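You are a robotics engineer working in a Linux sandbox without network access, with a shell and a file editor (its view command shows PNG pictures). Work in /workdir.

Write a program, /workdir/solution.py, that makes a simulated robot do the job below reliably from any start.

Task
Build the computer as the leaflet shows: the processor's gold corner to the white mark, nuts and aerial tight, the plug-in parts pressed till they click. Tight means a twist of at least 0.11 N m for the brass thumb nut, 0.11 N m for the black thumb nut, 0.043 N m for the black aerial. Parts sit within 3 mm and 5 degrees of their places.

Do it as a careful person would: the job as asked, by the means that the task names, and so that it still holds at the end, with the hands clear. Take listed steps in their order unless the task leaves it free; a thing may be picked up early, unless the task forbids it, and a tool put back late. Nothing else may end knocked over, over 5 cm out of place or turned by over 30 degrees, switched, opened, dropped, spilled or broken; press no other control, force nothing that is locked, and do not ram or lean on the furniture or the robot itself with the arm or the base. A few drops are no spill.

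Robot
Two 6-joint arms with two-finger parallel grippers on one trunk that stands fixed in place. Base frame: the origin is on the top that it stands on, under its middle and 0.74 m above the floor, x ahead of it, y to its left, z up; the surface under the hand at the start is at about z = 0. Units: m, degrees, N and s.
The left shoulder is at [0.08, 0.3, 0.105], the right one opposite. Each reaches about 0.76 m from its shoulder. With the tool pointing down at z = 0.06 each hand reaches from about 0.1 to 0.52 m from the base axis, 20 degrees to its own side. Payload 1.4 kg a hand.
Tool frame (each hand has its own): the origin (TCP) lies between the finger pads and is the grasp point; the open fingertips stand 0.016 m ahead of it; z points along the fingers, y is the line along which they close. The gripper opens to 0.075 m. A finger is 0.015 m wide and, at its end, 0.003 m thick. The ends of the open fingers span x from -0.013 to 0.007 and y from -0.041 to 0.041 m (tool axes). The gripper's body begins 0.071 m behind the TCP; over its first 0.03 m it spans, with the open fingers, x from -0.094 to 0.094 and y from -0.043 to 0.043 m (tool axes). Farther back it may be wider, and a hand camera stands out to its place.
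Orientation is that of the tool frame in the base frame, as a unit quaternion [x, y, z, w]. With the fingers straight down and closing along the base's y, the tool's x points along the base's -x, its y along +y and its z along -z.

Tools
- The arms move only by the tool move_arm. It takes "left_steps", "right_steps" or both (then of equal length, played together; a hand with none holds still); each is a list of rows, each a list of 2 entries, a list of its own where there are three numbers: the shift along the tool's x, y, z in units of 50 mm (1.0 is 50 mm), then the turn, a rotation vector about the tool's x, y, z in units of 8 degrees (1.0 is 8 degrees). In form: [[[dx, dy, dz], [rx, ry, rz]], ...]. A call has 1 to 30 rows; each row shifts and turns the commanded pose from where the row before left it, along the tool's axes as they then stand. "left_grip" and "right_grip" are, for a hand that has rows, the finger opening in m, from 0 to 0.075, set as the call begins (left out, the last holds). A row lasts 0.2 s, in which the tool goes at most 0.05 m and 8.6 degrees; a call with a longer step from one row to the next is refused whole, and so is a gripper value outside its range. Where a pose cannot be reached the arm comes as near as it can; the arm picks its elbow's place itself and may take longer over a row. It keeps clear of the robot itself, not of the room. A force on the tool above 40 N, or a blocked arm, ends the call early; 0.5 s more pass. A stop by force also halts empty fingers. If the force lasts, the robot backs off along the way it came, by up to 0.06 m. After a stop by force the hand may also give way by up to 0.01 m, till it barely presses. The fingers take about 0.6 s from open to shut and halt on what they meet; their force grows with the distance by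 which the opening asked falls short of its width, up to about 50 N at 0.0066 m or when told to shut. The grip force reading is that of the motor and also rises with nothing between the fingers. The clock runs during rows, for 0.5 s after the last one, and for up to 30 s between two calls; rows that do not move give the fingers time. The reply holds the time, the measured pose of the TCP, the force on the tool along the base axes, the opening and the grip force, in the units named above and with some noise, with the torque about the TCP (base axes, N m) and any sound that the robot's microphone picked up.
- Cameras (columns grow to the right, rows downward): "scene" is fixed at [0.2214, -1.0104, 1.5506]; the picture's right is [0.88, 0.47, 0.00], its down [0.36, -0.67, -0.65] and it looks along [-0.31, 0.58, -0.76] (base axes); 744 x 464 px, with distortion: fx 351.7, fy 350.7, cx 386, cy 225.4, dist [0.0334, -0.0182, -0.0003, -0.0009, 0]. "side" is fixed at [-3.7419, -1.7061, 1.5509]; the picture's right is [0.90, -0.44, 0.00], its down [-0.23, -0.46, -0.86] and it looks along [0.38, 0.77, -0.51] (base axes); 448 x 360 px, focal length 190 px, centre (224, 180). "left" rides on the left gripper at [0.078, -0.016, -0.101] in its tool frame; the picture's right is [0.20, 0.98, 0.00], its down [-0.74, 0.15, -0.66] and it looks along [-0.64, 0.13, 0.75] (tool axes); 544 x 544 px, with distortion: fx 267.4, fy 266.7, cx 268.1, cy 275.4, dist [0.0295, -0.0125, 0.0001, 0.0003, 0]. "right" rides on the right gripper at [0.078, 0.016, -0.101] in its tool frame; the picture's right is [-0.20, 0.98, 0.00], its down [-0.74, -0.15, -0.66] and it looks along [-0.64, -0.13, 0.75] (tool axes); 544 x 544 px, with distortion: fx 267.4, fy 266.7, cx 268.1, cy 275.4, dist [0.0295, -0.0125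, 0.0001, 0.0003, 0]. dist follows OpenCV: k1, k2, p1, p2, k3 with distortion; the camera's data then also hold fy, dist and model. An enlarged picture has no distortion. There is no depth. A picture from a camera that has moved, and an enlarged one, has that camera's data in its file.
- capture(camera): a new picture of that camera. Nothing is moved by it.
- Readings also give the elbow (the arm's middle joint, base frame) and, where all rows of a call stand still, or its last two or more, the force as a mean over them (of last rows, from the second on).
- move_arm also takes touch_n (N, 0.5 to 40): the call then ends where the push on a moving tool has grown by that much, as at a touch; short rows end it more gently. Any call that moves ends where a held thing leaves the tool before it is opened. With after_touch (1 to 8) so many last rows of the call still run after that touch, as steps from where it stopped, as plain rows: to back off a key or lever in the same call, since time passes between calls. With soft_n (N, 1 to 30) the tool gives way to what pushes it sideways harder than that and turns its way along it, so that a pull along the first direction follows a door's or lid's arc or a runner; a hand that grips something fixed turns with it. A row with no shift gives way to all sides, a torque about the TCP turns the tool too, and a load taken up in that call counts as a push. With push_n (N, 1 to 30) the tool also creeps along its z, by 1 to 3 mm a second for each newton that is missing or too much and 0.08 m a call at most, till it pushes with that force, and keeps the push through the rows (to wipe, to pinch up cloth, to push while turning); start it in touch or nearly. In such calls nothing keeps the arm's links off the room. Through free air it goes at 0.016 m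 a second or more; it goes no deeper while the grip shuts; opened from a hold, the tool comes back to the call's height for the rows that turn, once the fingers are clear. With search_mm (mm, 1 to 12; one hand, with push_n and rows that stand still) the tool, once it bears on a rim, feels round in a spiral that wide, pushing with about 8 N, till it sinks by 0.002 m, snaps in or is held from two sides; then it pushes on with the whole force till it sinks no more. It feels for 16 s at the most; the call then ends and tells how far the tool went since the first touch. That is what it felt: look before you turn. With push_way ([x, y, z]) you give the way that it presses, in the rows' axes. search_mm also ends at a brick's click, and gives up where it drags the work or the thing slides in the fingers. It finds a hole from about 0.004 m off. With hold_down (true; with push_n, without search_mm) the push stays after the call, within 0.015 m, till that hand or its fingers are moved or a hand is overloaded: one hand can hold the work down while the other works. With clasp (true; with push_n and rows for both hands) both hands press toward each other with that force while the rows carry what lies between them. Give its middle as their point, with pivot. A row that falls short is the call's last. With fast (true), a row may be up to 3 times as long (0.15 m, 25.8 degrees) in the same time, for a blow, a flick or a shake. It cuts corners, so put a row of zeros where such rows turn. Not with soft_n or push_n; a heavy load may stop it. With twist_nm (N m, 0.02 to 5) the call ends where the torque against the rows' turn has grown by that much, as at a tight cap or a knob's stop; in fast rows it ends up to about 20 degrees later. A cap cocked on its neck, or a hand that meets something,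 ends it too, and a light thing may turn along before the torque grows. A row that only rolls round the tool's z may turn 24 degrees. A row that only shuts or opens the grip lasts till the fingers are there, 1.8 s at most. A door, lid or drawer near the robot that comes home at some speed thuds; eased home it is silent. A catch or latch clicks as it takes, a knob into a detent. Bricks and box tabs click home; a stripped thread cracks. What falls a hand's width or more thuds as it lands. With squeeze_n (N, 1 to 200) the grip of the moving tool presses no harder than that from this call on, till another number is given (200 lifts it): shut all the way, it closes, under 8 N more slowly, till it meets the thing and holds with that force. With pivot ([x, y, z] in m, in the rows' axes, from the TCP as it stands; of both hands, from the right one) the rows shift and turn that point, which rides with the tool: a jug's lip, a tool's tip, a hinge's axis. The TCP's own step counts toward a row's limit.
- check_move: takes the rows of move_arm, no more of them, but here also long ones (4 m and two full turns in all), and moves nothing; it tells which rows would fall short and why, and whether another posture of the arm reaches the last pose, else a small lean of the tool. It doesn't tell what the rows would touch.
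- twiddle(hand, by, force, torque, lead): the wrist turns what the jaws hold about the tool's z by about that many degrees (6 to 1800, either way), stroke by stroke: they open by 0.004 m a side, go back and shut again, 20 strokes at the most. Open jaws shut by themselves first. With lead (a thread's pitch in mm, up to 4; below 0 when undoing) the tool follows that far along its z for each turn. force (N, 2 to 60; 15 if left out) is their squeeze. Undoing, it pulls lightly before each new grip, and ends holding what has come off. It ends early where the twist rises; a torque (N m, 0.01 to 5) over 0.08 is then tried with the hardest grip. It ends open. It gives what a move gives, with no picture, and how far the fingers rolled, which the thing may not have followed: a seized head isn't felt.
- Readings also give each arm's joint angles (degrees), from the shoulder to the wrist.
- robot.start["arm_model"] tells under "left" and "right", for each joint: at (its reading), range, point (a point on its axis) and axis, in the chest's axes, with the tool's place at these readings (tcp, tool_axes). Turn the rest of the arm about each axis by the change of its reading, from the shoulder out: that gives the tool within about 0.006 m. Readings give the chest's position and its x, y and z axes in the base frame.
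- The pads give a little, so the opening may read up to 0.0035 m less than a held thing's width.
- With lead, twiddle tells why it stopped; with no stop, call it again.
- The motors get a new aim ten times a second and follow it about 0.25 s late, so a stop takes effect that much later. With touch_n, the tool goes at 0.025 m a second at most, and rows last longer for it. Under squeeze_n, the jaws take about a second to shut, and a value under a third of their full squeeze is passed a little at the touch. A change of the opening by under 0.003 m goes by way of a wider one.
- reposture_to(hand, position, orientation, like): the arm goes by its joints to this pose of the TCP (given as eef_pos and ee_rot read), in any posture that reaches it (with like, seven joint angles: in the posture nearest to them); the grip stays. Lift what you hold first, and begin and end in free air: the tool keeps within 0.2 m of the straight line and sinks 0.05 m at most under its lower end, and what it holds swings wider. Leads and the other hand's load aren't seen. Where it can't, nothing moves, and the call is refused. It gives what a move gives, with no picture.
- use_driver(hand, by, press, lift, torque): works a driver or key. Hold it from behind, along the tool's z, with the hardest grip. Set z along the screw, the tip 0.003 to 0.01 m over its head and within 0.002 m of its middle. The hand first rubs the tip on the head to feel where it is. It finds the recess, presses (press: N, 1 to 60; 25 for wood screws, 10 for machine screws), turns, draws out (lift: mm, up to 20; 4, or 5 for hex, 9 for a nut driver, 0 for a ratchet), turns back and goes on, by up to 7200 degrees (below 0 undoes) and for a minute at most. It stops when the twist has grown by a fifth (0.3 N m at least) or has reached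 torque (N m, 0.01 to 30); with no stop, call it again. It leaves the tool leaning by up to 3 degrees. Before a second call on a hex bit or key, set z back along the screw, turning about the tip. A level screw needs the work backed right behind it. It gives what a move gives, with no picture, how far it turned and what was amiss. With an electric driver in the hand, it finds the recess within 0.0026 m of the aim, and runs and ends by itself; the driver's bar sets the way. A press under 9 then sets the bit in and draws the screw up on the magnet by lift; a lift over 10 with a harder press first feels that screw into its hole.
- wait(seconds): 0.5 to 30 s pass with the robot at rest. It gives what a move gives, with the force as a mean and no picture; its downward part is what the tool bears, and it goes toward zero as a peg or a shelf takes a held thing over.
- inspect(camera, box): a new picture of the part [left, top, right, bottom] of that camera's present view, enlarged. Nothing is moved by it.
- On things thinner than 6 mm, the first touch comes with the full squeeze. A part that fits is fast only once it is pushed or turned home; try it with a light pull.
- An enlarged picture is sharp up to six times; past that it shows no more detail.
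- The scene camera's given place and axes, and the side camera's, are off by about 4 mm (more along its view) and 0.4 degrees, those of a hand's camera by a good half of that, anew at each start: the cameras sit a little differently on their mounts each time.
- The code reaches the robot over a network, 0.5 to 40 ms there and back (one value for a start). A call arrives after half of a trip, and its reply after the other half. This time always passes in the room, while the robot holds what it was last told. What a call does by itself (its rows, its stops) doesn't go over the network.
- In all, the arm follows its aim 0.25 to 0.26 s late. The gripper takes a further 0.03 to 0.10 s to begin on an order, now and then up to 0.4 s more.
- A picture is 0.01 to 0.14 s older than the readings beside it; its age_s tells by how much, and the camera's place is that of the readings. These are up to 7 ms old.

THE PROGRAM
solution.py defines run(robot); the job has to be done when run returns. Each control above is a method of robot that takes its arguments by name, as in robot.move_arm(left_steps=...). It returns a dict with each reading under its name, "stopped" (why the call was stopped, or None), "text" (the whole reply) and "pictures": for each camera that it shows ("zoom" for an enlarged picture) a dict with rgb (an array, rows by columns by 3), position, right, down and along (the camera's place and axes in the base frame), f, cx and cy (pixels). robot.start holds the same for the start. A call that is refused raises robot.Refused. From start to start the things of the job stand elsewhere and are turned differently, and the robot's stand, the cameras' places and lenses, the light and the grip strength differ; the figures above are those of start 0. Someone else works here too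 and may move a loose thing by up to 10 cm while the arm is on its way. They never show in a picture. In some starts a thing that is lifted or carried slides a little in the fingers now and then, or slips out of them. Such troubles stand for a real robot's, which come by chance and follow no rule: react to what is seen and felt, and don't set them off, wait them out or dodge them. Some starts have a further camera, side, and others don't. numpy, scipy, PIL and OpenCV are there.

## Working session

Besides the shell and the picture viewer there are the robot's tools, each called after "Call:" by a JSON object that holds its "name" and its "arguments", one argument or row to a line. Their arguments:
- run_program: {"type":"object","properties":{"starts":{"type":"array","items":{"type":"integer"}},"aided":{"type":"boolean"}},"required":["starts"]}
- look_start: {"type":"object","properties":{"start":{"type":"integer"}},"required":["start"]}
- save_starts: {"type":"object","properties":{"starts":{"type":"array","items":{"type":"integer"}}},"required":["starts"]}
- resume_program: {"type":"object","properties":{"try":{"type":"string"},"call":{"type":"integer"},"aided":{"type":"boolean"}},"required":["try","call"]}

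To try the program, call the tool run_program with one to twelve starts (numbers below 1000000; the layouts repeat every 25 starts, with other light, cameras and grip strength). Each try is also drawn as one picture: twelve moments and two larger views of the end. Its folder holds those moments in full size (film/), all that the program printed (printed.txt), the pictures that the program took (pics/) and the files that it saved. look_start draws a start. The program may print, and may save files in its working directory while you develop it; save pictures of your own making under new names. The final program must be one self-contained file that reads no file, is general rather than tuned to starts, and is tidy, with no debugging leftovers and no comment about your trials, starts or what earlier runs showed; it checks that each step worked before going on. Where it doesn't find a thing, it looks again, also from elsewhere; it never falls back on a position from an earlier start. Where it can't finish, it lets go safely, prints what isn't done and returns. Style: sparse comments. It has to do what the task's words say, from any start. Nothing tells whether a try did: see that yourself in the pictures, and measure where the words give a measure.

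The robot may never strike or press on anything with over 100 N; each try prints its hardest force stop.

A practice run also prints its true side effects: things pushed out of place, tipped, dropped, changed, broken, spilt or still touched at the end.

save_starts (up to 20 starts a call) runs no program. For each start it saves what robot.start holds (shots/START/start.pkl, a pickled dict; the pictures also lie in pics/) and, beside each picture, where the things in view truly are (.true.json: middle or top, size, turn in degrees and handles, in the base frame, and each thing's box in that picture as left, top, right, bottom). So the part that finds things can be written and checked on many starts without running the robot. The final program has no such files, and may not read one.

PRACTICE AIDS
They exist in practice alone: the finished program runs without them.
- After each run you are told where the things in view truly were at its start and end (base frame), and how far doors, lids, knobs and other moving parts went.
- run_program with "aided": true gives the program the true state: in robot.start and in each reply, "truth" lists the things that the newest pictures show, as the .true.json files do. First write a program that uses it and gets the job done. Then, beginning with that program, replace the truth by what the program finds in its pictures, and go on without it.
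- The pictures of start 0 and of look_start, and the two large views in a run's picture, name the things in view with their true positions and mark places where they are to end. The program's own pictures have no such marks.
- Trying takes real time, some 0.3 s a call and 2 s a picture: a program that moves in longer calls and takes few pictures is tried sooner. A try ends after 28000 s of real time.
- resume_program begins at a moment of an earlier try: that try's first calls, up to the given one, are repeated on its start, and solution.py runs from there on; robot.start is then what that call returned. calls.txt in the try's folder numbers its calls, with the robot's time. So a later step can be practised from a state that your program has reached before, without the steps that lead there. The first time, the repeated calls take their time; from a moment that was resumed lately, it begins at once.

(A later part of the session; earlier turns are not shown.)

Call:
{"name": "run_program", "arguments": {
  "starts": [0,2,3,5,6,7],
  "aided": true
}}

```text
start 0: the program ran to its end; ended at 269 s after 184 calls; force stops 0; side effects: none; picture: runs/016_start0/film.png
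truly, at the start (base frame, m): main board middle [0.425, 0.275, 0.05], turned -89.0 degrees; processor middle [0.291, 0.465, 0.018], turned -21.0 degrees; heat sink middle [0.16, 0.122, 0.02], turned -23.0 degrees; power supply middle [0.234, -0.243, 0.023], turned 27.0 degrees; black thumb nut middle [0.193, -0.345, 0.008], turned -112.0 degrees; memory stick middle [0.404, -0.196, 0.025], turned -93.0 degrees; disk drive middle [0.464, -0.304, 0.058], turned -93.0 degrees; brass thumb nut middle [0.114, -0.368, 0.008], turned -119.0 degrees; black thumb nut middle [0.268, -0.382, 0.008], turned -112.0 degrees; memory stick middle [0.402, -0.232, 0.025], turned -93.0 degrees; disk drive middle [0.422, -0.301, 0.058], turned -93.0 degrees; cooling fan middle [0.246, 0.332, 0.008], turned -88.0 degrees; network card middle [0.374, -0.298, 0.039], turned -93.0 degrees; orange boot stick middle [0.336, -0.27, 0.034], turned -93.0 degrees; black aerial middle [0.333, -0.32, 0.058], turned -93.0 degrees; parts stand middle [0.4, -0.262, 0.013], turned -93.0 degrees
truly, at the end (base frame, m): main board middle [0.349, 0.054, 0.046], turned -90.0 degrees; processor middle [0.349, 0.082, 0.027], turned -90.0 degrees; heat sink middle [0.16, 0.122, 0.02], turned -22.0 degrees; memory stick middle [0.404, -0.196, 0.025], turned -93.0 degrees; disk drive middle [0.464, -0.304, 0.058], turned -93.0 degrees; brass thumb nut middle [0.114, -0.368, 0.008], turned -119.0 degrees; black thumb nut middle [0.268, -0.382, 0.008], turned -112.0 degrees; memory stick middle [0.402, -0.232, 0.025], turned -93.0 degrees; disk drive middle [0.422, -0.301, 0.058], turned -93.0 degrees; cooling fan middle [0.166, 0.134, 0.045], turned 158.0 degrees; network card middle [0.374, -0.298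, 0.039], turned -93.0 degrees; orange boot stick middle [0.336, -0.27, 0.034], turned -93.0 degrees; black aerial middle [0.333, -0.32, 0.058], turned -93.0 degrees; computer frame middle [0.35, 0.0, 0.016], turned -90.0 degrees; board rest middle [0.425, 0.275, 0.011], turned -89.0 degrees; parts stand middle [0.4, -0.262, 0.013], turned -93.0 degrees
heat sink TROUBLE the heat sink is not where it was
calls 184 cpu 43

start 2: the program ran to its end; ended at 290 s after 189 calls; force stops 0; side effects: none; picture: runs/016_start2/film.png
truly, at the start (base frame, m): main board middle [0.393, 0.286, 0.05], turned -93.0 degrees; processor middle [0.443, 0.437, 0.018], turned 5.0 degrees; heat sink middle [0.227, 0.233, 0.02], turned -15.0 degrees; power supply middle [0.178, -0.188, 0.023], turned -5.0 degrees; memory stick middle [0.418, -0.238, 0.025], turned -94.0 degrees; disk drive middle [0.478, -0.346, 0.058], turned -94.0 degrees; brass thumb nut middle [0.325, -0.46, 0.008], turned -90.0 degrees; black thumb nut middle [0.373, -0.434, 0.008], turned -84.0 degrees; memory stick middle [0.416, -0.274, 0.025], turned -94.0 degrees; disk drive middle [0.436, -0.343, 0.058], turned -94.0 degrees; cooling fan middle [0.203, 0.39, 0.008], turned -98.0 degrees; network card middle [0.388, -0.339, 0.039], turned -94.0 degrees; orange boot stick middle [0.35, -0.311, 0.034], turned -94.0 degrees; black aerial middle [0.347, -0.361, 0.058], turned -94.0 degrees; board rest middle [0.393, 0.286, 0.011], turned -93.0 degrees; parts stand middle [0.414, -0.303, 0.013], turned -94.0 degrees
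truly, at the end (base frame, m): main board middle [0.349, 0.054, 0.046], turned -90.0 degrees; heat sink middle [0.227, 0.233, 0.02], turned -15.0 degrees; power supply middle [0.178, -0.188, 0.023], turned -5.0 degrees; brass thumb nut middle [0.146, -0.315, 0.008], turned -100.0 degrees; black thumb nut middle [0.275, -0.351, 0.008], turned -74.0 degrees; memory stick middle [0.351, 0.027, 0.039], turned -90.0 degrees; disk drive middle [0.478, -0.346, 0.058], turned -94.0 degrees; memory stick middle [0.353, -0.001, 0.037], turned -90.0 degrees; cooling fan middle [0.203, 0.39, 0.008], turned -98.0 degrees; computer frame middle [0.35, 0.0, 0.016], turned -90.0 degrees; leaflet middle [0.639, -0.089, 0.133], turned -84.0 degrees; board rest middle [0.393, 0.286, 0.011], turned -93.0 degrees; parts stand middle [0.414, -0.304, 0.013], turned -94.0 degrees
calls 189 cpu 43

start 3: the program ran to its end; ended at 317 s after 209 calls; force stops 0; side effects: none; picture: runs/016_start3/film.png
truly, at the start (base frame, m): main board middle [0.428, 0.267, 0.05], turned -85.0 degrees; processor middle [0.385, 0.468, 0.018], turned -3.0 degrees; heat sink middle [0.142, 0.14, 0.02], turned -19.0 degrees; power supply middle [0.243, -0.234, 0.023], turned 8.0 degrees; memory stick middle [0.409, -0.223, 0.025], turned -83.0 degrees; disk drive middle [0.488, -0.318, 0.058], turned -83.0 degrees; black thumb nut middle [0.288, -0.437, 0.008], turned -74.0 degrees; memory stick middle [0.414, -0.259, 0.025], turned -83.0 degrees; disk drive middle [0.446, -0.323, 0.058], turned -83.0 degrees; cooling fan middle [0.305, 0.411, 0.008], turned -74.0 degrees; network card middle [0.399, -0.328, 0.039], turned -83.0 degrees; orange boot stick middle [0.356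, -0.309, 0.034], turned -83.0 degrees; black aerial middle [0.362, -0.358, 0.058], turned -83.0 degrees; board rest middle [0.428, 0.267, 0.011], turned -85.0 degrees; parts stand middle [0.418, -0.288, 0.013], turned -83.0 degrees; pink block middle [0.385, 0.468, 0.008], turned -93.0 degrees
truly, at the end (base frame, m): main board middle [0.351, 0.055, 0.046], turned -90.0 degrees; heat sink middle [0.142, 0.14, 0.02], turned -19.0 degrees; power supply middle [0.243, -0.234, 0.023], turned 8.0 degrees; memory stick middle [0.409, -0.223, 0.025], turned -83.0 degrees; disk drive middle [0.488, -0.318, 0.058], turned -83.0 degrees; brass thumb nut middle [0.131, -0.404, 0.008], turned -102.0 degrees; disk drive middle [0.447, -0.323, 0.058], turned -83.0 degrees; cooling fan middle [0.305, 0.411, 0.008], turned -74.0 degrees; network card middle [0.268, 0.062, 0.051], turned -90.0 degrees; orange boot stick middle [0.424, 0.085, 0.069], turned -89.0 degrees; computer frame middle [0.35, 0.0, 0.016], turned -90.0 degrees; board rest middle [0.428, 0.267, 0.011], turned -85.0 degrees; leaflet middle [0.66, 0.026, 0.133], turned -92.0 degrees; parts stand middle [0.418, -0.289, 0.013], turned -83.0 degrees
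calls 209 cpu 45

start 5: the program ran to its end; ended at 460 s after 224 calls; force stops 0; side effects: none; picture: runs/016_start5/film.png
truly, at the start (base frame, m): main board middle [0.437, 0.279, 0.05], turned -88.0 degrees; processor middle [0.305, 0.458, 0.018], turned 0.0 degrees; memory stick middle [0.395, -0.214, 0.025], turned -78.0 degrees; disk drive middle [0.481, -0.302, 0.058], turned -78.0 degrees; black thumb nut middle [0.292, -0.443, 0.008], turned -82.0 degrees; memory stick middle [0.402, -0.249, 0.025], turned -78.0 degrees; disk drive middle [0.44, -0.311, 0.058], turned -78.0 degrees; cooling fan middle [0.255, 0.347, 0.008], turned -65.0 degrees; network card middle [0.393, -0.319, 0.039], turned -78.0 degrees; orange boot stick middle [0.348, -0.303, 0.034], turned -78.0 degrees; black aerial middle [0.359, -0.352, 0.058], turned -78.0 degrees; board rest middle [0.437, 0.279, 0.011], turned -88.0 degrees; parts stand middle [0.409, -0.278, 0.013], turned -78.0 degrees; pink block middle [0.305, 0.458, 0.008], turned -90.0 degrees; computer frame middle [0.35, 0.0, 0.016], turned -90.0 degrees; masking tape middle [0.66, 0.5, 0.013], turned -90.0 degrees
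truly, at the end (base frame, m): main board middle [0.35, 0.055, 0.046], turned -90.0 degrees; power supply middle [0.158, -0.193, 0.023], turned 35.0 degrees; brass thumb nut middle [0.209, -0.356, 0.008], turned -109.0 degrees; black thumb nut middle [0.242, -0.245, 0.008], turned -55.0 degrees; memory stick middle [0.395, -0.214, 0.025], turned -78.0 degrees; disk drive middle [0.481, -0.302, 0.058], turned -78.0 degrees; brass thumb nut middle [0.427, -0.022, 0.028], turned 58.0 degrees; disk drive middle [0.44, -0.311, 0.058], turned -78.0 degrees; cooling fan middle [0.255, 0.347, 0.008], turned -65.0 degrees; computer frame middle [0.35, 0.0, 0.016], turned -90.0 degrees; leaflet middle [0.644, -0.038, 0.133], turned -89.0 degrees; parts stand middle [0.409, -0.278, 0.013], turned -78.0 degrees; board rest middle [0.437, 0.279, 0.011], turned -88.0 degrees
calls 224 cpu 47

start 6: the program ran to its end; ended at 277 s after 207 calls; force stops 0; side effects: pc board is still touched; picture: runs/016_start6/film.png
truly, at the start (base frame, m): main board middle [0.403, 0.266, 0.05], turned -95.0 degrees; processor middle [0.451, 0.421, 0.018], turned -32.0 degrees; heat sink middle [0.201, 0.226, 0.02], turned 22.0 degrees; power supply middle [0.154, -0.232, 0.023], turned -9.0 degrees; memory stick middle [0.409, -0.212, 0.025], turned -85.0 degrees; disk drive middle [0.484, -0.309, 0.058], turned -85.0 degrees; memory stick middle [0.412, -0.248, 0.025], turned -85.0 degrees; disk drive middle [0.443, -0.313, 0.058], turned -85.0 degrees; cooling fan middle [0.182, 0.363, 0.008], turned -99.0 degrees; network card middle [0.395, -0.317, 0.039], turned -85.0 degrees; orange boot stick middle [0.353, -0.296, 0.034], turned -85.0 degrees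; black aerial middle [0.357, -0.345, 0.058], turned -85.0 degrees; board rest middle [0.403, 0.266, 0.011], turned -95.0 degrees; parts stand middle [0.415, -0.278, 0.013], turned -85.0 degrees; pink block middle [0.451, 0.421, 0.008], turned -122.0 degrees; leaflet middle [0.648, 0.104, 0.133], turned -94.0 degrees
truly, at the end (base frame, m): main board middle [0.334, 0.071, 0.053], turned -89.0 degrees; heat sink middle [0.201, 0.226, 0.02], turned 22.0 degrees; power supply middle [0.154, -0.232, 0.023], turned -9.0 degrees; brass thumb nut middle [0.245, -0.225, 0.008], turned -82.0 degrees; black thumb nut middle [0.248, -0.271, 0.008], turned -65.0 degrees; memory stick middle [0.409, -0.212, 0.025], turned -85.0 degrees; disk drive middle [0.484, -0.309, 0.058], turned -85.0 degrees; brass thumb nut middle [0.148, -0.326, 0.008], turned -127.0 degrees; black thumb nut middle [0.252, -0.361, 0.008], turned -91.0 degrees; memory stick middle [0.412, -0.248, 0.025], turned -85.0 degrees; disk drive middle [0.443, -0.313, 0.058], turned -85.0 degrees; cooling fan middle [0.182, 0.363, 0.008], turned -99.0 degrees; network card middle [0.395, -0.317, 0.039], turned -85.0 degrees; orange boot stick middle [0.353, -0.296, 0.034], turned -85.0 degrees; black aerial middle [0.357, -0.345, 0.058], turned -85.0 degrees; computer frame middle [0.35, 0.0, 0.016], turned -90.0 degrees
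main board TROUBLE the left arm was stopped on its way down
^^^^^^^^^
  File "solution.py", line 1138, in insert
    arm.settle(aim @ inv(part.local), part.local[:3, 3], rise + np.array([9, 7, 5.5]))
    ~~~~~~~~~~^^^^^^^^^^^^^^^^^^^^^^^^^^^^^^^^^^^^^^^^^^^^^^^^^^^^^^^^^^^^^^^^^^^^^^^^
  File "solution.py", line 863, in settle
    raise Trouble(f"the {self.side} arm was stopped on its way down")
<run_path>.Trouble: the left arm was stopped on its way down

calls 207 cpu 43

start 7: the program ran to its end; ended at 270 s after 182 calls; force stops 0; side effects: none; picture: runs/016_start7/film.png
truly, at the start (base frame, m): main board middle [0.397, 0.277, 0.05], turned -88.0 degrees; processor middle [0.429, 0.43, 0.018], turned 9.0 degrees; heat sink middle [0.187, 0.233, 0.02], turned 30.0 degrees; power supply middle [0.232, -0.231, 0.023], turned 6.0 degrees; memory stick middle [0.398, -0.232, 0.025], turned -73.0 degrees; disk drive middle [0.492, -0.311, 0.058], turned -73.0 degrees; black thumb nut middle [0.279, -0.398, 0.008], turned -110.0 degrees; memory stick middle [0.409, -0.266, 0.025], turned -73.0 degrees; disk drive middle [0.452, -0.324, 0.058], turned -73.0 degrees; cooling fan middle [0.197, 0.369, 0.008], turned -108.0 degrees; network card middle [0.406, -0.337, 0.039], turned -73.0 degrees; orange boot stick middle [0.36, -0.325, 0.034], turned -73.0 degrees; black aerial middle [0.375, -0.373, 0.058], turned -73.0 degrees; parts stand middle [0.418, -0.295, 0.013], turned -73.0 degrees; pink block middle [0.429, 0.43, 0.008], turned -81.0 degrees; leaflet middle [0.613, 0.07, 0.133], turned -88.0 degrees
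truly, at the end (base frame, m): main board middle [0.397, 0.277, 0.05], turned -88.0 degrees; processor middle [0.429, 0.43, 0.018], turned 9.0 degrees; heat sink middle [0.187, 0.233, 0.02], turned 30.0 degrees; power supply middle [0.392, -0.098, 0.032], turned -90.0 degrees; brass thumb nut middle [0.165, -0.245, 0.008], turned -125.0 degrees; memory stick middle [0.398, -0.232, 0.025], turned -73.0 degrees; disk drive middle [0.27, -0.098, 0.059], turned -90.0 degrees; memory stick middle [0.409, -0.266, 0.025], turned -73.0 degrees; disk drive middle [0.308, -0.098, 0.059], turned -90.0 degrees; cooling fan middle [0.197, 0.369, 0.008], turned -108.0 degrees; network card middle [0.406, -0.337, 0.039], turned -73.0 degrees; orange boot stick middle [0.36, -0.325, 0.034], turned -73.0 degrees; black aerial middle [0.375, -0.373, 0.058], turned -73.0 degrees; computer frame middle [0.35, 0.0, 0.016], turned -90.0 degrees; parts stand middle [0.418, -0.295, 0.013], turned -73.0 degrees; pink block middle [0.429, 0.43, 0.008], turned -81.0 degrees
calls 182 cpu 44
```

```bash
cd /workdir && cat > dev/lg <<'E'
#!/bin/bash
# lg RUN [from-pattern] : log without settle lines
sed -n "/===== ${2:-}/,\$p" /workdir/runs/$1/log.txt | grep -v '  settle' | cut -c1-${W:-220}
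E
chmod +x dev/lg; dev/lg 016_start0
```

```text
[0] ===== survey 0.0
[48] ===== main board 80.2
[48] choose main board 5.76 (72 8 14 0 0 -90) [30.0, 17.9] (6.64 41.34 66.49 73.32 87.91 -79.61) (36.69 45.76 59.74 75.33 87.38 -52.04)
[50] spot main board 0.97 0.8 (0.56 0.84 -0.11 0.21 -0.47 -0.26)
[58] shut 23.8 (-0.24 -0.22 -1.3 0.34 -0.26 0.19)
[63] held 0.94 0.76 (-0.69 0.25 0.45 0.23 -0.07 0.3)
[63] base 0.97 0.75 (-0.9 3.38 1.68 0.26 0.03 0.89)
[63] held 0.94 0.76 (0 0.01 0.02 0.01 0.01 0)
[63] base 0.98 0.77 (0.14 0.4 0.67 0.2 -0.11 0.05)
[67] held 0.95 0.77 (0.05 0.03 -0.07 -0.02 0 -0.01)
[67] base 0.96 0.77 (-0.18 0.31 0.6 0.02 -0.09 0.05)
[67] held 0.95 0.77 (0 0 -0.01 0 0 0)
[67] base 0.96 0.76 (0.12 0.11 0.3 0.02 -0.1 0.02)
[77]   press 1.5 (1.1 -0.31 11.9) (-0.1 -0.11 -0.15) (0.9 0.2 -1.3)
[78]   press 3 (2.31 0.19 9.11) (-0.09 -0.11 -0.07) (-0.3 -0.3 -1.4)
[83]   press 3 (0.91 -0.63 -1.1) (-0.02 -0.2 -0.23) (0.7 -0.1 0.5)
[84]   press 6 (1.31 -0.64 -1.7) (-0.02 -0.2 -0.23) (6 -3 4)
[85]   press 1 (0.79 -0.66 -1.2) (-0.1 -0.11 -0.15) (3.9 -1.7 -0.3)
[86] held 0.95 0.78 (-0.02 -0.03 0.08 -0.22 0.1 -0.04)
[86] base 0.88 0.74 (0.93 -0.83 -0.95 -0.07 0.31 0.01)
[86] held 0.95 0.78 (-0.02 -0.01 0.02 0 0 0.01)
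[86] base 0.9 0.77 (-0.19 -0.23 -0.55 -0.03 0.25 -0.04)
[86] seated (-0.26 0.31 0.48 0.37 0 -0.14)
[90] check main board 0.72 0.78 (-0.24 0.11 1.06 0.4 -0.1 -0.02)
[90] TRUE {'name': 'main board', 'centre': [0.349, 0.054, 0.046], 'yaw': -90.0, 'tilt': 0, 'foot_top_z': [0.018, 0.074]}
[90] ===== processor None
[90] choose processor 5.23 (0 0 7.7 0 -4 0) [30.0, 2.1] (-40.91 11.47 113.92 51.92 90.09 31.51) (32.87 26.39 90.45 60.17 90.11 35.03)
[93] spot processor 0.99 0.68 (-1.98 0.98 1.59 -0.22 0.26 -0.05)
[101] shut 36.2 (0.24 -0.16 0.31 -0.2 -0.09 0.08)
[106] held 0.94 0.82 (-1.01 0.01 0.25 -0.1 2.98 0.18)
[106] base 0.96 0.74 (-3.45 1.45 0.19 -0.29 0.18 1)
[106] held 0.94 0.82 (-0.05 -0.02 0.03 -0.05 0.26 0.08)
[106] base 0.96 0.74 (-0.01 0 -0.01 0 0.02 0)
[110] held 0.93 0.82 (0 -0.01 -0.01 -0.02 0.09 0.03)
[110] base 0.93 0.72 (-0.27 -0.19 -0.12 -0.16 -0.08 0.06)
[110] held 0.93 0.82 (0.01 -0.01 -0.02 -0.01 0.02 0.01)
[110] base 0.93 0.72 (0 -0.01 0 0 -0.01 0)
[120]   press 3 (0.58 0.63 0.1) (0.48 -0.04 0.18) (-0.1 0.2 2.6)
[121]   press 6 (0.89 0.76 -0.09) (0.59 -0.04 0.18) (-3.6 1.6 4.6)
[122]   press 1 (-0.12 -0.38 0.37) (0.48 -0.04 0.06) (-0.8 0.7 0.2)
[123] held 0.9 0.72 (0.06 -0.01 0.09 0.08 -0.29 -0.12)
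[123] base 0.94 0.76 (-0.08 0.21 -0.01 0.15 0 -0.21)
[123] held 0.9 0.72 (-0.01 0.02 0.02 0.04 -0.02 -0.06)
[123] base 0.94 0.76 (0 0 0 0 0 0)
[123] seated (-0.07 -0.18 0.49 0.45 0.28 0.09)
[127] check processor 0.69 0.71 (0.6 -0.09 -1.25 0.34 -3.13 -0.1)
[127] TRUE {'name': 'processor', 'centre': [0.349, 0.082, 0.027], 'yaw': -90.0, 'tilt': 0, 'foot_top_z': [0.025, 0.029]}
[127] ===== heat sink None
[127] choose heat sink 6.79 (0 0 22 0 -8 0) [30.0, 21.9] (63.08 -11.66 136.04 50.17 80.88 -46.48) (34.14 22.35 91.7 59.76 92.14 36.08)
[130] spot heat sink 0.29 0.18 (-0.72 1.25 1.47 0.56 -0.06 2.01)
[130] TROUBLE the heat sink is not where it was
[130] ===== fan None
[130] choose fan 6.36 (0 0 10.5 0 0 0) [30.0, 5.7] (-9.7 -2.7 132.16 51.21 88.22 -5.14) (66.08 -7.85 128.88 58.81 87.3 -42.73)
[133] spot fan 0.92 0.86 (-0.39 0.08 0.84 -0.03 0.24 -0.06)
[141] shut 55.0 (-0.29 0.03 0.22 -0.05 -0.1 0.17)
[146] held 0.79 0.72 (0.14 0.21 -0.85 -0.01 -0.02 -0.2)
[146] base 0.36 0.24 (-2.81 -0.7 1.48 0.11 0.04 -1.07)
[146] held 0.79 0.72 (0.02 0.03 -0.04 -0.07 -0.01 -0.09)
[146] base 0.33 0.2 (-0.22 0.3 0.48 0.06 0.1 -0.33)
[150] held 0.81 0.73 (0.05 -0.04 0 -0.1 0.22 0.08)
[150] base 0.38 0.23 (-0.73 -0.97 -0.2 0.13 -0.03 0.87)
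[150] held 0.81 0.73 (0 -0.01 0 -0.03 0.01 0)
[150] base 0.39 0.27 (0.02 -0.7 -0.09 0.07 0.1 1.1)
[160]   press 1.5 (-1.1 1.1 7.25) (0.07 0.42 -0.05) (0.4 0.4 2.4)
[161]   press 3 (-1.2 1 7.14) (0.07 0.42 -0.05) (0.9 0.8 3.4)
[161] MISSED (0, 0)
[166] held 0.8 0.73 (0.02 0.01 -0.07 0 -0.13 0)
[166] base 0.36 0.22 (-1.5 0.6 1.03 0.05 -0.05 -0.85)
[166] held 0.8 0.73 (0 0 -0.01 0 0 0)
[166] base 0.37 0.24 (-0.11 0.4 0.51 0.05 0.02 -0.51)
[177]   press 3 (-0.23 0.61 5.32) (0.19 0.32 -0.25) (-0.5 -0.2 2.5)
[178]   press 6 (-0.3 1.83 4.55) (0.57 0.18 -0.25) (1 -0.8 6.7)
[179]   press 1 (0.49 2.82 4.77) (0.74 0.15 -0.25) (-0.6 0.7 2.6)
[180] held 0.79 0.69 (-0.13 0.01 0.13 -0.04 -0.09 -0.06)
[180] base 0.54 0.41 (4.52 0.86 -3.35 0.01 0.07 -0.12)
[180] held 0.8 0.69 (-0.03 0.01 0.04 -0.04 -0.04 -0.05)
[180] base 0.6 0.44 (0.94 -0.13 -1.18 0.03 -0.1 -0.01)
[180] seated (-8.38 0.2 9.55 -0.53 0.74 -0.23)
[184] check fan 0.42 0.74 (-10.36 0.33 10.1 -1.28 10.57 -0.38)
[184] TRUE {'name': 'cooling fan', 'centre': [0.166, 0.134, 0.045], 'yaw': 158.0, 'tilt': 11, 'foot_top_z': [0.032, 0.058]}
```

```bash
cd /workdir && head -90 runs/016_start6/log.txt | cut -c1-150; tail -32 runs/016_start6/log.txt | head -8
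```

```text
[0] ===== survey 0.0
[48] ===== main board 80.7
[48] choose main board 6.33 (72 8 14 0 0 -90) [30.0, 17.9] (11.9 32.44 80.33 65.1 92.69 -83.5) (39.25 44.81 60.72 72.07 92.21 -50.43)
[50] spot main board 0.96 0.78 (0.64 0.57 -0.07 0.4 -0.46 -0.11)
[52]   settle 51.75 (-3.66 0.21 -6.9) (-0.21 1.08 0.45) (3.2 -0.2 0.5)
[53]   settle 48.75 (0.08 0.53 1.47) (-0.34 0.34 0.1) (9.8 -2.5 3.3)
[54]   settle 45.75 (0.48 -0.79 0.64) (-0.25 0.26 -0.06) (0.9 -0.1 1.2)
[55]   settle 22.38 (0.41 -0.54 0.12) (-0.25 0.26 -0.06) (3.5 -0.5 1)
[56]   settle 1 (1.7 -1.11 2.14) (-0.27 -0.06 -0.32) (5.7 -0.3 1.7)
[57]   settle 0 (-0.97 0.39 -2.47) (-0.25 0.42 -0.22) (0.8 0.3 -0.5)
[58] shut 23.7 (0.23 -0.86 2.46 0.47 -0.22 0.22)
[59]   settle 3.0 (1.34 0.66 2.06) (0.15 0.16 -0.07) (0 -0.3 -3.8)
[60]   settle 10.0 (0.33 1.04 -1.16) (0.15 0.16 -0.23) (0.4 0.3 -2.9)
[61]   settle 20.0 (-0.13 0.98 0.29) (0.14 0 -0.24) (6.1 -1.7 -2.2)
[63] held 0.96 0.79 (-0.64 0.31 0.21 0.32 -0.07 0.32)
[63] base 0.45 0.26 (-1.65 2.37 -5.4 -0.38 -0.22 1.13)
[63] held 0.96 0.79 (0 0.02 0.01 0.02 0.01 0)
[63] base 0.56 0.37 (0.51 0.43 -4.36 -0.17 -0.6 -1.39)
[64]   settle 23.5 (-0.67 -1.67 2.67) (-0.51 0.36 0.26) (-6.1 5 -2.1)
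[65]   settle 21.5 (0.24 -1.51 3.91) (-0.92 -0.05 0.08) (2.2 -2.6 3)
[66]   settle 20.0 (0.82 -1.41 4.49) (-0.92 -0.21 0.24) (-0.2 0.1 2.8)
[67] held 0.96 0.78 (0.01 0.01 -0.04 -0.03 0.08 -0.01)
[67] base 0.53 0.38 (-0.01 -1.18 -0.86 -0.29 -0.19 0.17)
[67] held 0.96 0.78 (0 0 0 0 0 0)
[67] base 0.54 0.39 (0.07 -0.4 -0.22 -0.33 -0.07 0)
[68]   settle 18.5 (-0.27 -1.14 5.86) (-1.44 -0.65 -0.24) (-1.3 -0.4 4.5)
[69]   settle 17.7 (-0.37 -0.96 6.23) (-1.28 -0.65 -0.4) (-4.8 3.3 4.4)
[70]   settle 16.9 (0.12 -0.91 5.94) (-1.61 -0.81 -0.25) (4.2 -2.9 10)
[71]   settle 16.1 (-0.57 -1.8 6.62) (-1.43 -0.81 -0.25) (3.5 -3 9.8)
[72]   settle 15.3 (-0.32 -1.57 6.29) (-1.35 -0.9 -0.33) (1.9 -1.4 12)
[73]   press 1.5 (-0.46 -1.32 21.69) (-0.78 -0.32 -0.07) (-3.4 1.7 8.5)
[74]   press 3 (0.02 -0.92 21.31) (-0.7 -0.24 -0.06) (-2.6 2.4 11)
[74] MISSED (0, 0)
[76]   settle 23.5 (-0.1 -0.52 -1.5) (-0.71 -0.24 -0.06) (0 0.1 7.7)
[77]   settle 21.5 (-0.1 -0.52 0.5) (-0.71 -0.24 -0.06) (0.1 -0.4 8.6)
[78]   settle 20.0 (0.2 -0.43 2) (-0.71 -0.24 -0.06) (3.7 -3.2 9.7)
[79] held 0.95 0.77 (-0.12 -0.13 0.03 -1 2.1 -0.32)
[79] base 0.54 0.35 (-0.39 0.16 -2.26 0.22 0.25 -0.23)
[79] held 0.95 0.77 (0.02 0 -0.06 -0.04 -0.01 -0.01)
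[79] base 0.56 0.37 (-0.36 -0.1 -0.79 0.11 0.33 -0.07)
[80]   settle 18.5 (-0.32 -0.95 6.82) (-1.09 -0.55 -0.08) (-2 1.4 11.4)
[81]   settle 17.7 (-0.45 -1.41 7.08) (-1.08 -0.71 -0.08) (2.6 -1.8 13.7)
[82]   settle 16.9 (0.02 -1.15 6.63) (-1.49 -1.12 0.05) (0.1 1.2 12.6)
[83]   settle 16.1 (-0.27 -1.46 7.11) (-1.32 -1.12 0.05) (3.7 -1.4 18.2)
[84]   settle 15.3 (-0.4 -1.71 7.34) (-1.15 -0.95 0.14) (3.3 -3.5 19)
[85]   press 1.5 (-0.46 -1.45 22.55) (-0.51 -0.31 0.43) (-3.9 3.9 14.4)
[86]   press 3 (-0.06 -1.07 22.35) (-0.51 -0.31 0.43) (-1.6 1.6 16.6)
[86] MISSED (0, 0)
[88]   settle 23.5 (-1 -0.86 -0.33) (-0.43 -0.22 0.44) (-3.2 0.4 14)
[89]   settle 21.5 (-1.01 -0.69 1.55) (-0.27 -0.22 0.36) (-1.5 0.8 14.7)
[90]   settle 20.0 (-0.81 -0.5 3.06) (-0.27 -0.22 0.36) (2.2 -2.9 18.3)
[91]   settle 18.5 (-0.66 -0.34 4.02) (-0.44 -0.38 0.27) (4.1 -5 20.2)
[92]   settle 17.7 (-1.26 -0.03 4.21) (-0.43 -0.38 0.27) (4.4 -5.7 22.1)
[93]   settle 16.9 (-0.83 -0.01 4.52) (-0.51 -0.79 0.08) (1.8 -3.5 21.7)
[94]   settle 16.1 (-0.88 0.52 4.57) (-0.51 -0.95 -0.09) (1.6 -4.1 24.2)
[95]   settle 15.3 (-0.78 0.35 5.28) (-0.68 -0.95 -0.09) (-1 -3.2 23.7)
[96]   press 1.5 (-0.48 0.12 20.95) (-0.1 -0.54 0.1) (-4.3 -0.4 21.1)
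[97]   press 3 (-0.44 0.1 20.99) (-0.11 -0.38 0.11) (-4.1 0.9 22.8)
[97] MISSED (np.float64(1.0), np.float64(0.0))
[99]   settle 23.5 (0.05 -0.51 -1.92) (0.05 -0.38 0.11) (-1.1 -1.9 21.4)
[100]   settle 21.5 (0.15 -0.42 0.08) (0.05 -0.38 0.11) (-0.4 -2.8 21.7)
[101]   settle 20.0 (-0.12 -0.14 1.26) (-0.03 -0.46 0.11) (1.8 -4.9 23.5)
[102]   settle 18.5 (-1.04 0.39 1.75) (0.05 -0.38 0.11) (1.6 -4.9 24)
[103]   settle 17.7 (-0.84 0.39 2.55) (0.05 -0.38 0.11) (0.6 -4.7 23.1)
[104]   settle 16.9 (-1.05 0.79 2.84) (0.05 -0.38 -0.05) (0.6 -5.8 25.1)
[105]   settle 16.1 (-0.95 0.69 3.54) (0.05 -0.38 -0.05) (1.1 -3.5 25.9)
[106]   settle 15.3 (-0.95 0.79 4.14) (0.05 -0.38 -0.05) (1.6 -4.5 27)
[107]   press 1.5 (0.27 -0.22 20.48) (0.05 -0.38 0.11) (-4.5 -0.4 25)
[108]   press 3 (0.02 0.02 20.2) (0.21 -0.21 0.12) (-4.4 -0.9 26.2)
[108] MISSED (np.float64(0.5000000000000001), np.float64(0.8660254037844386))
[110]   settle 23.5 (0.84 -0.03 -2.73) (0.3 -0.29 0.12) (-0.7 -3.8 23.4)
[111]   settle 21.5 (0.6 0.23 -0.71) (0.21 -0.21 0.04) (0.3 -3.9 23.2)
[112]   settle 20.0 (0.22 0.69 0.27) (0.38 -0.21 0.13) (1 -3.8 25.3)
[113] held 0.69 0.4 (0.45 -0.04 -0.61 -1.08 -0.26 -0.09)
[113] base 0.51 0.37 (-0.96 0.94 -1.55 0.08 -0.31 0.27)
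[113] held 0.69 0.39 (0.08 0 -0.24 -0.18 -0.02 -0.06)
[113] base 0.52 0.38 (0.09 0.06 0.16 -0.01 -0.09 0)
[114]   settle 18.5 (0.94 0.42 1.14) (0.23 -0.57 -0.59) (-0.3 -4 24.8)
[115]   settle 17.7 (0.87 0.19 1.28) (0.32 -0.81 -0.43) (1 -4.1 26.1)
[116]   settle 16.9 (0.87 -0.01 2.09) (0.32 -0.81 -0.35) (-0.4 -3.5 25.8)
[117]   settle 16.1 (1.29 -0.69 3.05) (0 -1.13 -0.37) (-2.3 -1.6 24.6)
[118]   settle 15.3 (0.88 0.29 2.52) (0.24 -1.05 -0.44) (-2.7 -2.6 26.7)
[119]   press 1.5 (0.9 0.08 17.73) (0.24 -1.05 -0.28) (-3.8 -0.8 26.9)
[120]   press 3 (0.9 0.18 17.43) (0.24 -1.05 -0.28) (-1.5 -3.2 29.2)
[120] MISSED (np.float64(-0.4999999999999998), np.float64(0.8660254037844387))
[122]   settle 23.5 (2.29 0.14 -3.74) (0.24 -1.06 -0.12) (-2.4 -2 24.7)
[123]   settle 21.5 (2.17 0.16 -1.38) (0.4 -0.73 -0.1) (-2.9 -1.2 23.6)
[124]   settle 20.0 (1.13 0.81 -1.08) (0.56 -0.57 -0.09) (0 -4 25.1)
[125] held 0.63 0.36 (-0.18 -0.57 -0.66 -1.57 -0.32 0.12)
[125] base 0.5 0.38 (0.09 0.26 -0.38 -0.15 -0.02 0.08)
[203]   press 3 (-10.8 10.32 16.26) (5.87 4.6 1.14) (-10.4 5.4 33.4)
[203] MISSED (np.float64(-0.6180339887498947), np.float64(1.9021130325903073))
[204] >> move_arm 273.4 None stops so far: 1
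[205] >> move_arm 274.3 None stops so far: 1
[205]   settle 23.5 (-9.65 11.11 -8.16) (5.81 3.7 1.1) (-7.4 1.5 34.7)
[206] >> move_arm 275.9 None stops so far: 1
[206]   settle 21.5 (-9.44 11.45 -5.68) (4.45 2.48 0.48) (-11.2 5.6 33.6)
[207] >> move_arm 277.4 stopped in row 5 (left hand): the arm was blocked; the commanded pose is now the measured one stops so far: 2 | stopped in row 5 (left hand): the arm was blocked; the commanded pose is now the measured one
```

```bash
cd /workdir && cat > dev/lg <<'E'
#!/bin/bash
# lg RUN [from-pattern] : log without settle lines
sed -n "/===== ${2:-}/,\$p" /workdir/runs/$1/log.txt | grep -v '  settle' | awk '{k=$1 $2; if (($2=="held"||$2=="base") && seen[k]++) next; print}' | cut -c1-${W:-220}
E
dev/lg 016_start2 memory; dev/lg 016_start3 netw
```

```text
[103] ===== memory None
[104] choose memory stick 4.98 (0 0 29 0 -8 0) [2.2, 15.1] (8.48 25.38 91.46 57.09 90.28 12.32) (44.88 41 63.86 70.61 93.72 45.06)
[106] stand 0.88 0.73 (0.59 -0.43 0.69 -0.4 -0.35 0.1)
[106] spot memory stick 0.83 0.52 (0.25 0.2 0 0.03 0.48 -0.31)
[114] shut 5.9 (0.39 0.39 0.54 -0.12 0.26 0.1)
[119] held 0.94 0.74 (-0.01 0.34 0.15 0.14 0.35 0.11)
[119] base 0.93 0.74 (-1.73 -0.87 2.57 -0.19 0.05 0.16)
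[123] held 0.9 0.66 (0.21 0.19 -0.12 1.01 0.43 -0.46)
[123] base 0.93 0.75 (-0.29 -0.03 0.09 -0.01 0.03 0.08)
[134]   press 3 (0.56 -0.55 1.39) (-0.64 0.25 -0.01) (1.7 1.5 1.8)
[135]   press 6 (0.04 -0.21 0.79) (-0.76 0.14 -0.02) (1.1 -0.2 5.9)
[136]   press 10 (0.44 -0.72 0.3) (-0.76 0.14 -0.02) (2.9 1.8 10.3)
[137]   press 15 (-0.16 -0.31 -0.21) (-0.76 0.14 -0.02) (3.4 2.8 16.2)
[138]   press 20 (0.48 -0.87 -1.21) (-0.99 0.25 -0.03) (-1.9 -1.2 18.1)
[139]   press 25 (-0.15 -1.48 -2.41) (-0.99 0.14 -0.03) (1 0.1 23.4)
[140]   press 30 (-1.35 -1.91 -5.36) (-1.33 0.48 -0.05) (0.3 -0.1 29.4)
[141]   press 1 (0.14 0.81 1.09) (-0.41 0.14 0) (-2.3 -2.1 2.6)
[142] held 0.9 0.7 (0.38 0.11 -0.27 -0.2 1.29 0.18)
[142] base 0.94 0.76 (-0.04 -0.53 -0.44 -0.1 -0.13 0.09)
[142] seated (2.39 0 1.27 -0.63 -2.35 0.33)
[146] check memory stick 0.75 0.9 (4.82 -1.16 0.79 -4.02 -5.45 0.51)
[146] TRUE {'name': 'memory stick', 'centre': [0.351, 0.026, 0.04], 'yaw': -90.0, 'tilt': 4, 'foot_top_z': [0.019, 0.06]}
[146] TRUE {'name': 'memory stick', 'centre': [0.416, -0.274, 0.025], 'yaw': -94.0, 'tilt': 0, 'foot_top_z': [0.008, 0.042]}
[146] choose memory stick 2.62 (0 0 29 0 -16 0) [0.8, 9.6] (4.05 16.05 103.57 46.02 91.49 7.4) (45.15 30.11 80.82 59.02 99.59 44.47)
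[149] stand 0.83 0.68 (-0.13 -0.53 0.08 0.19 0.1 -0.24)
[149] spot memory stick 0.9 0.72 (0.16 0.16 0 0.22 0.32 -0.26)
[157] shut 6.3 (0.42 0.61 0.38 0.24 0.44 -0.06)
[162] held 0.93 0.73 (0.79 0.25 0.38 0.44 1.58 -0.27)
[162] base 0.86 0.69 (0.01 0.32 1.87 -0.23 0.16 0.1)
[166] held 0.95 0.78 (-0.32 -0.09 -0.02 -0.39 -0.66 0.15)
[166] base 0.87 0.7 (-0.25 -0.06 0.29 -0.05 -0.16 0.02)
[177]   press 3 (1.01 -0.21 2.51) (-0.57 0.36 -0.07) (-0.2 -0.4 0.1)
[178]   press 6 (1.18 -0.35 0.65) (-0.82 0.12 0.01) (-0.4 0.6 3.6)
[179] >> move_arm 273.7 None heard: snap
[179]   press 10 (0.83 -0.92 -0.83) (-0.93 -0.1 -0.01) (-0.3 0.7 8.5)
[180]   press 15 (0.97 -1.6 -1.74) (-1.03 0.01 -0.13) (0.2 2.2 13.1)
[181]   press 20 (1.07 -1.41 -2.24) (-1.04 0.01 -0.02) (-1.1 -0.7 19)
[182]   press 25 (0.61 -1.98 -2.86) (-1.16 0.13 -0.03) (-1.7 -0.1 22.2)
[183]   press 30 (-1 -3.82 -7.95) (-1.83 0.71 -0.12) (0 -0.6 25.8)
[184]   press 1 (1.06 0 -0.09) (-0.23 -0.33 -0.03) (1.8 1.4 4.5)
[185] held 0.86 0.79 (-0.48 0.09 0.03 0 -0.19 -0.07)
[185] base 0.83 0.64 (-0.67 -0.29 -0.36 0.1 0.07 0.05)
[185] seated (0.96 -0.46 0.25 -0.29 -0.01 -0.23)
[189] check memory stick 0.69 0.89 (1.12 -0.34 -0.31 -0.46 0.2 0.14)
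[189] TRUE {'name': 'memory stick', 'centre': [0.351, 0.027, 0.039], 'yaw': -90.0, 'tilt': 11, 'foot_top_z': [0.019, 0.06]}
[189] TRUE {'name': 'memory stick', 'centre': [0.353, -0.001, 0.037], 'yaw': -90.0, 'tilt': 0, 'foot_top_z': [0.02, 0.054]}
[120] ===== network card None
[121] choose network card 6.07 (-4.05 0 50 7.85 -7.85 89.75) [9.9, 21.9] (-0.88 13.73 100.94 63.95 83.04 -101.93) (62.71 33.13 70.55 63.66 86.84 -30.24)
[123] stand 0.94 0.74 (0.21 -0.78 -0.57 0.43 -0.04 -0.05)
[123] spot network card 0.8 0.52 (1.07 0.31 0.15 0.81 -2.41 0.3)
[131] shut 9.0 (0.07 -0.14 -0.01 0.17 -0.02 -0.31)
[136] held 0.88 0.55 (0.28 0.23 -0.27 0.01 -0.62 0.01)
[136] base 0.9 0.64 (-0.43 -0.2 1.23 -0.28 -0.6 0.19)
[140] held 0.83 0.52 (0.23 0.09 -0.31 -0.16 -0.01 0.02)
[140] base 0.91 0.66 (0.41 -0.3 -0.32 0.11 0.02 -0.07)
[152]   press 3 (-1.14 -0.39 -0.24) (-0.71 0.17 0.05) (2.8 3.9 2.4)
[153] >> move_arm 236.2 None heard: snap
[153]   press 6 (-0.48 -0.9 -1.95) (-0.55 0.19 -0.03) (-0.9 -1.7 2.8)
[154]   press 10 (-1.9 -0.43 -2.69) (-0.55 0.5 0.07) (0.8 0.8 8.7)
[155]   press 15 (-3.51 -1.6 -3.79) (-0.72 0.98 0.1) (-1.3 -2.1 13)
[156]   press 20 (-4.49 -1.75 -4.99) (-0.65 1.06 0.11) (4.3 5.6 20.9)
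[157]   press 25 (-5.7 -3.29 -6.87) (-1.15 1.38 0.04) (2.8 3.6 25.1)
[158]   press 30 (-7.36 -4.64 -11.31) (-1.66 1.85 0.14) (2.6 2.3 28.9)
[159]   press 1 (-0.34 -0.77 -2.14) (-0.12 -0.05 -0.03) (1.4 1.9 5.5)
[160] held 0.94 0.56 (-0.01 -0.05 -0.4 0.1 0.28 0.23)
[160] base 0.91 0.68 (0.19 -0.65 -0.39 0 0.07 0.04)
[160] seated (0.11 -0.61 -2.42 0.05 0.05 0.32)
[164] check network card 0.65 0.44 (0.36 -0.75 -1.47 1.34 -0.13 -0.28)
[164] TRUE {'name': 'network card', 'centre': [0.267, 0.061, 0.051], 'yaw': -90.0, 'tilt': 0, 'foot_top_z': [0.02, 0.082]}
[164] ===== boot stick None
[164] choose boot stick 4.85 (0 0 42 0 -36 0) [15.7, 22.9] (-2.31 -19.7 139.28 21.62 87.06 -11.56) (54.51 43.62 53.68 56.36 120.6 45.25)
[167] stand 0.9 0.69 (-0.5 -0.73 -0.23 -0.08 -0.04 0.03)
[167] spot boot stick 0.93 0.85 (0.39 -0.06 0.28 -0.57 -1.92 -0.64)
[175] shut 17.2 (-0.32 -0.43 0.62 -0.23 0.2 -0.08)
[180] held 1.0 0.95 (-0.6 -0.41 0.75 0.13 1.68 -0.36)
[180] base 0.94 0.76 (-0.26 -0.43 2.63 -0.43 0.33 0.16)
[184] held 0.96 0.92 (-0.33 -0.08 0.48 -0.2 -0.02 -0.11)
[184] base 0.95 0.78 (0.98 1.71 -0.94 -0.11 -0.06 -0.12)
[194]   press 1.5 (-0.43 0.52 7.99) (-0.23 0.5 0.17) (-0.4 -1.7 -0.2)
[195]   press 3 (-0.86 0.31 6.77) (-0.35 0.86 0.12) (0.8 1.6 4.1)
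[197]   press 3 (-0.66 0.7 6.62) (-0.23 0.64 0.16) (0.8 1.2 3.8)
[198]   press 6 (-1.51 1.03 4.81) (-0.28 1.12 0.25) (0.9 3.1 7.4)
[199]   press 10 (-2.86 1.22 2.22) (-0.35 1.6 0.45) (-1.9 -2.5 7.6)
[200] >> move_arm 303.9 None heard: snap
[200]   press 15 (-5.22 0.58 -3.76) (-0.15 1.86 0.5) (1.1 1.3 13.8)
[201]   press 20 (-7.03 -0.12 -6.5) (-0.19 2.19 0.6) (-2 -0.7 19.5)
[202]   press 25 (-7.97 -0.81 -9.44) (-0.37 2.44 0.78) (-0.3 0.8 24.9)
[203] >> move_arm 311.0 stopped in row 8 (right hand): the arm was blocked; the commanded pose is now the measured one stops so far: 1 | stopped in row 8 (right hand): the arm was blocked; the commanded pose is now the m
[203]   press 30 (-0.36 2.22 0.25) (0.44 0.16 0.39) (4.2 7.2 6.2)
[204] >> move_arm 312.3 None stops so far: 1
[204]   press 1 (-0.73 1.7 -0.2) (0.18 0.77 0.4) (-0.2 -0.6 4.3)
[205] held 0.97 0.95 (-0.26 0.06 0.45 0.04 1.12 -0.17)
[205] base 0.94 0.77 (-0.64 -1.22 -0.86 0.2 -0.18 0.13)
[205] seated (-0.05 0.5 1.27 0.33 -1.09 -0.08)
[206] >> move_arm 313.2 None stops so far: 1
[207] >> move_arm 314.9 None stops so far: 1
[208] >> move_arm 316.9 None stops so far: 1
[209] check boot stick 0.72 0.9 (-1.05 0.5 2.14 0.31 -0.37 -0.82)
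[209] TRUE {'name': 'orange boot stick', 'centre': [0.424, 0.085, 0.069], 'yaw': -89.0, 'tilt': 5, 'foot_top_z': [0.043, 0.096]}
```

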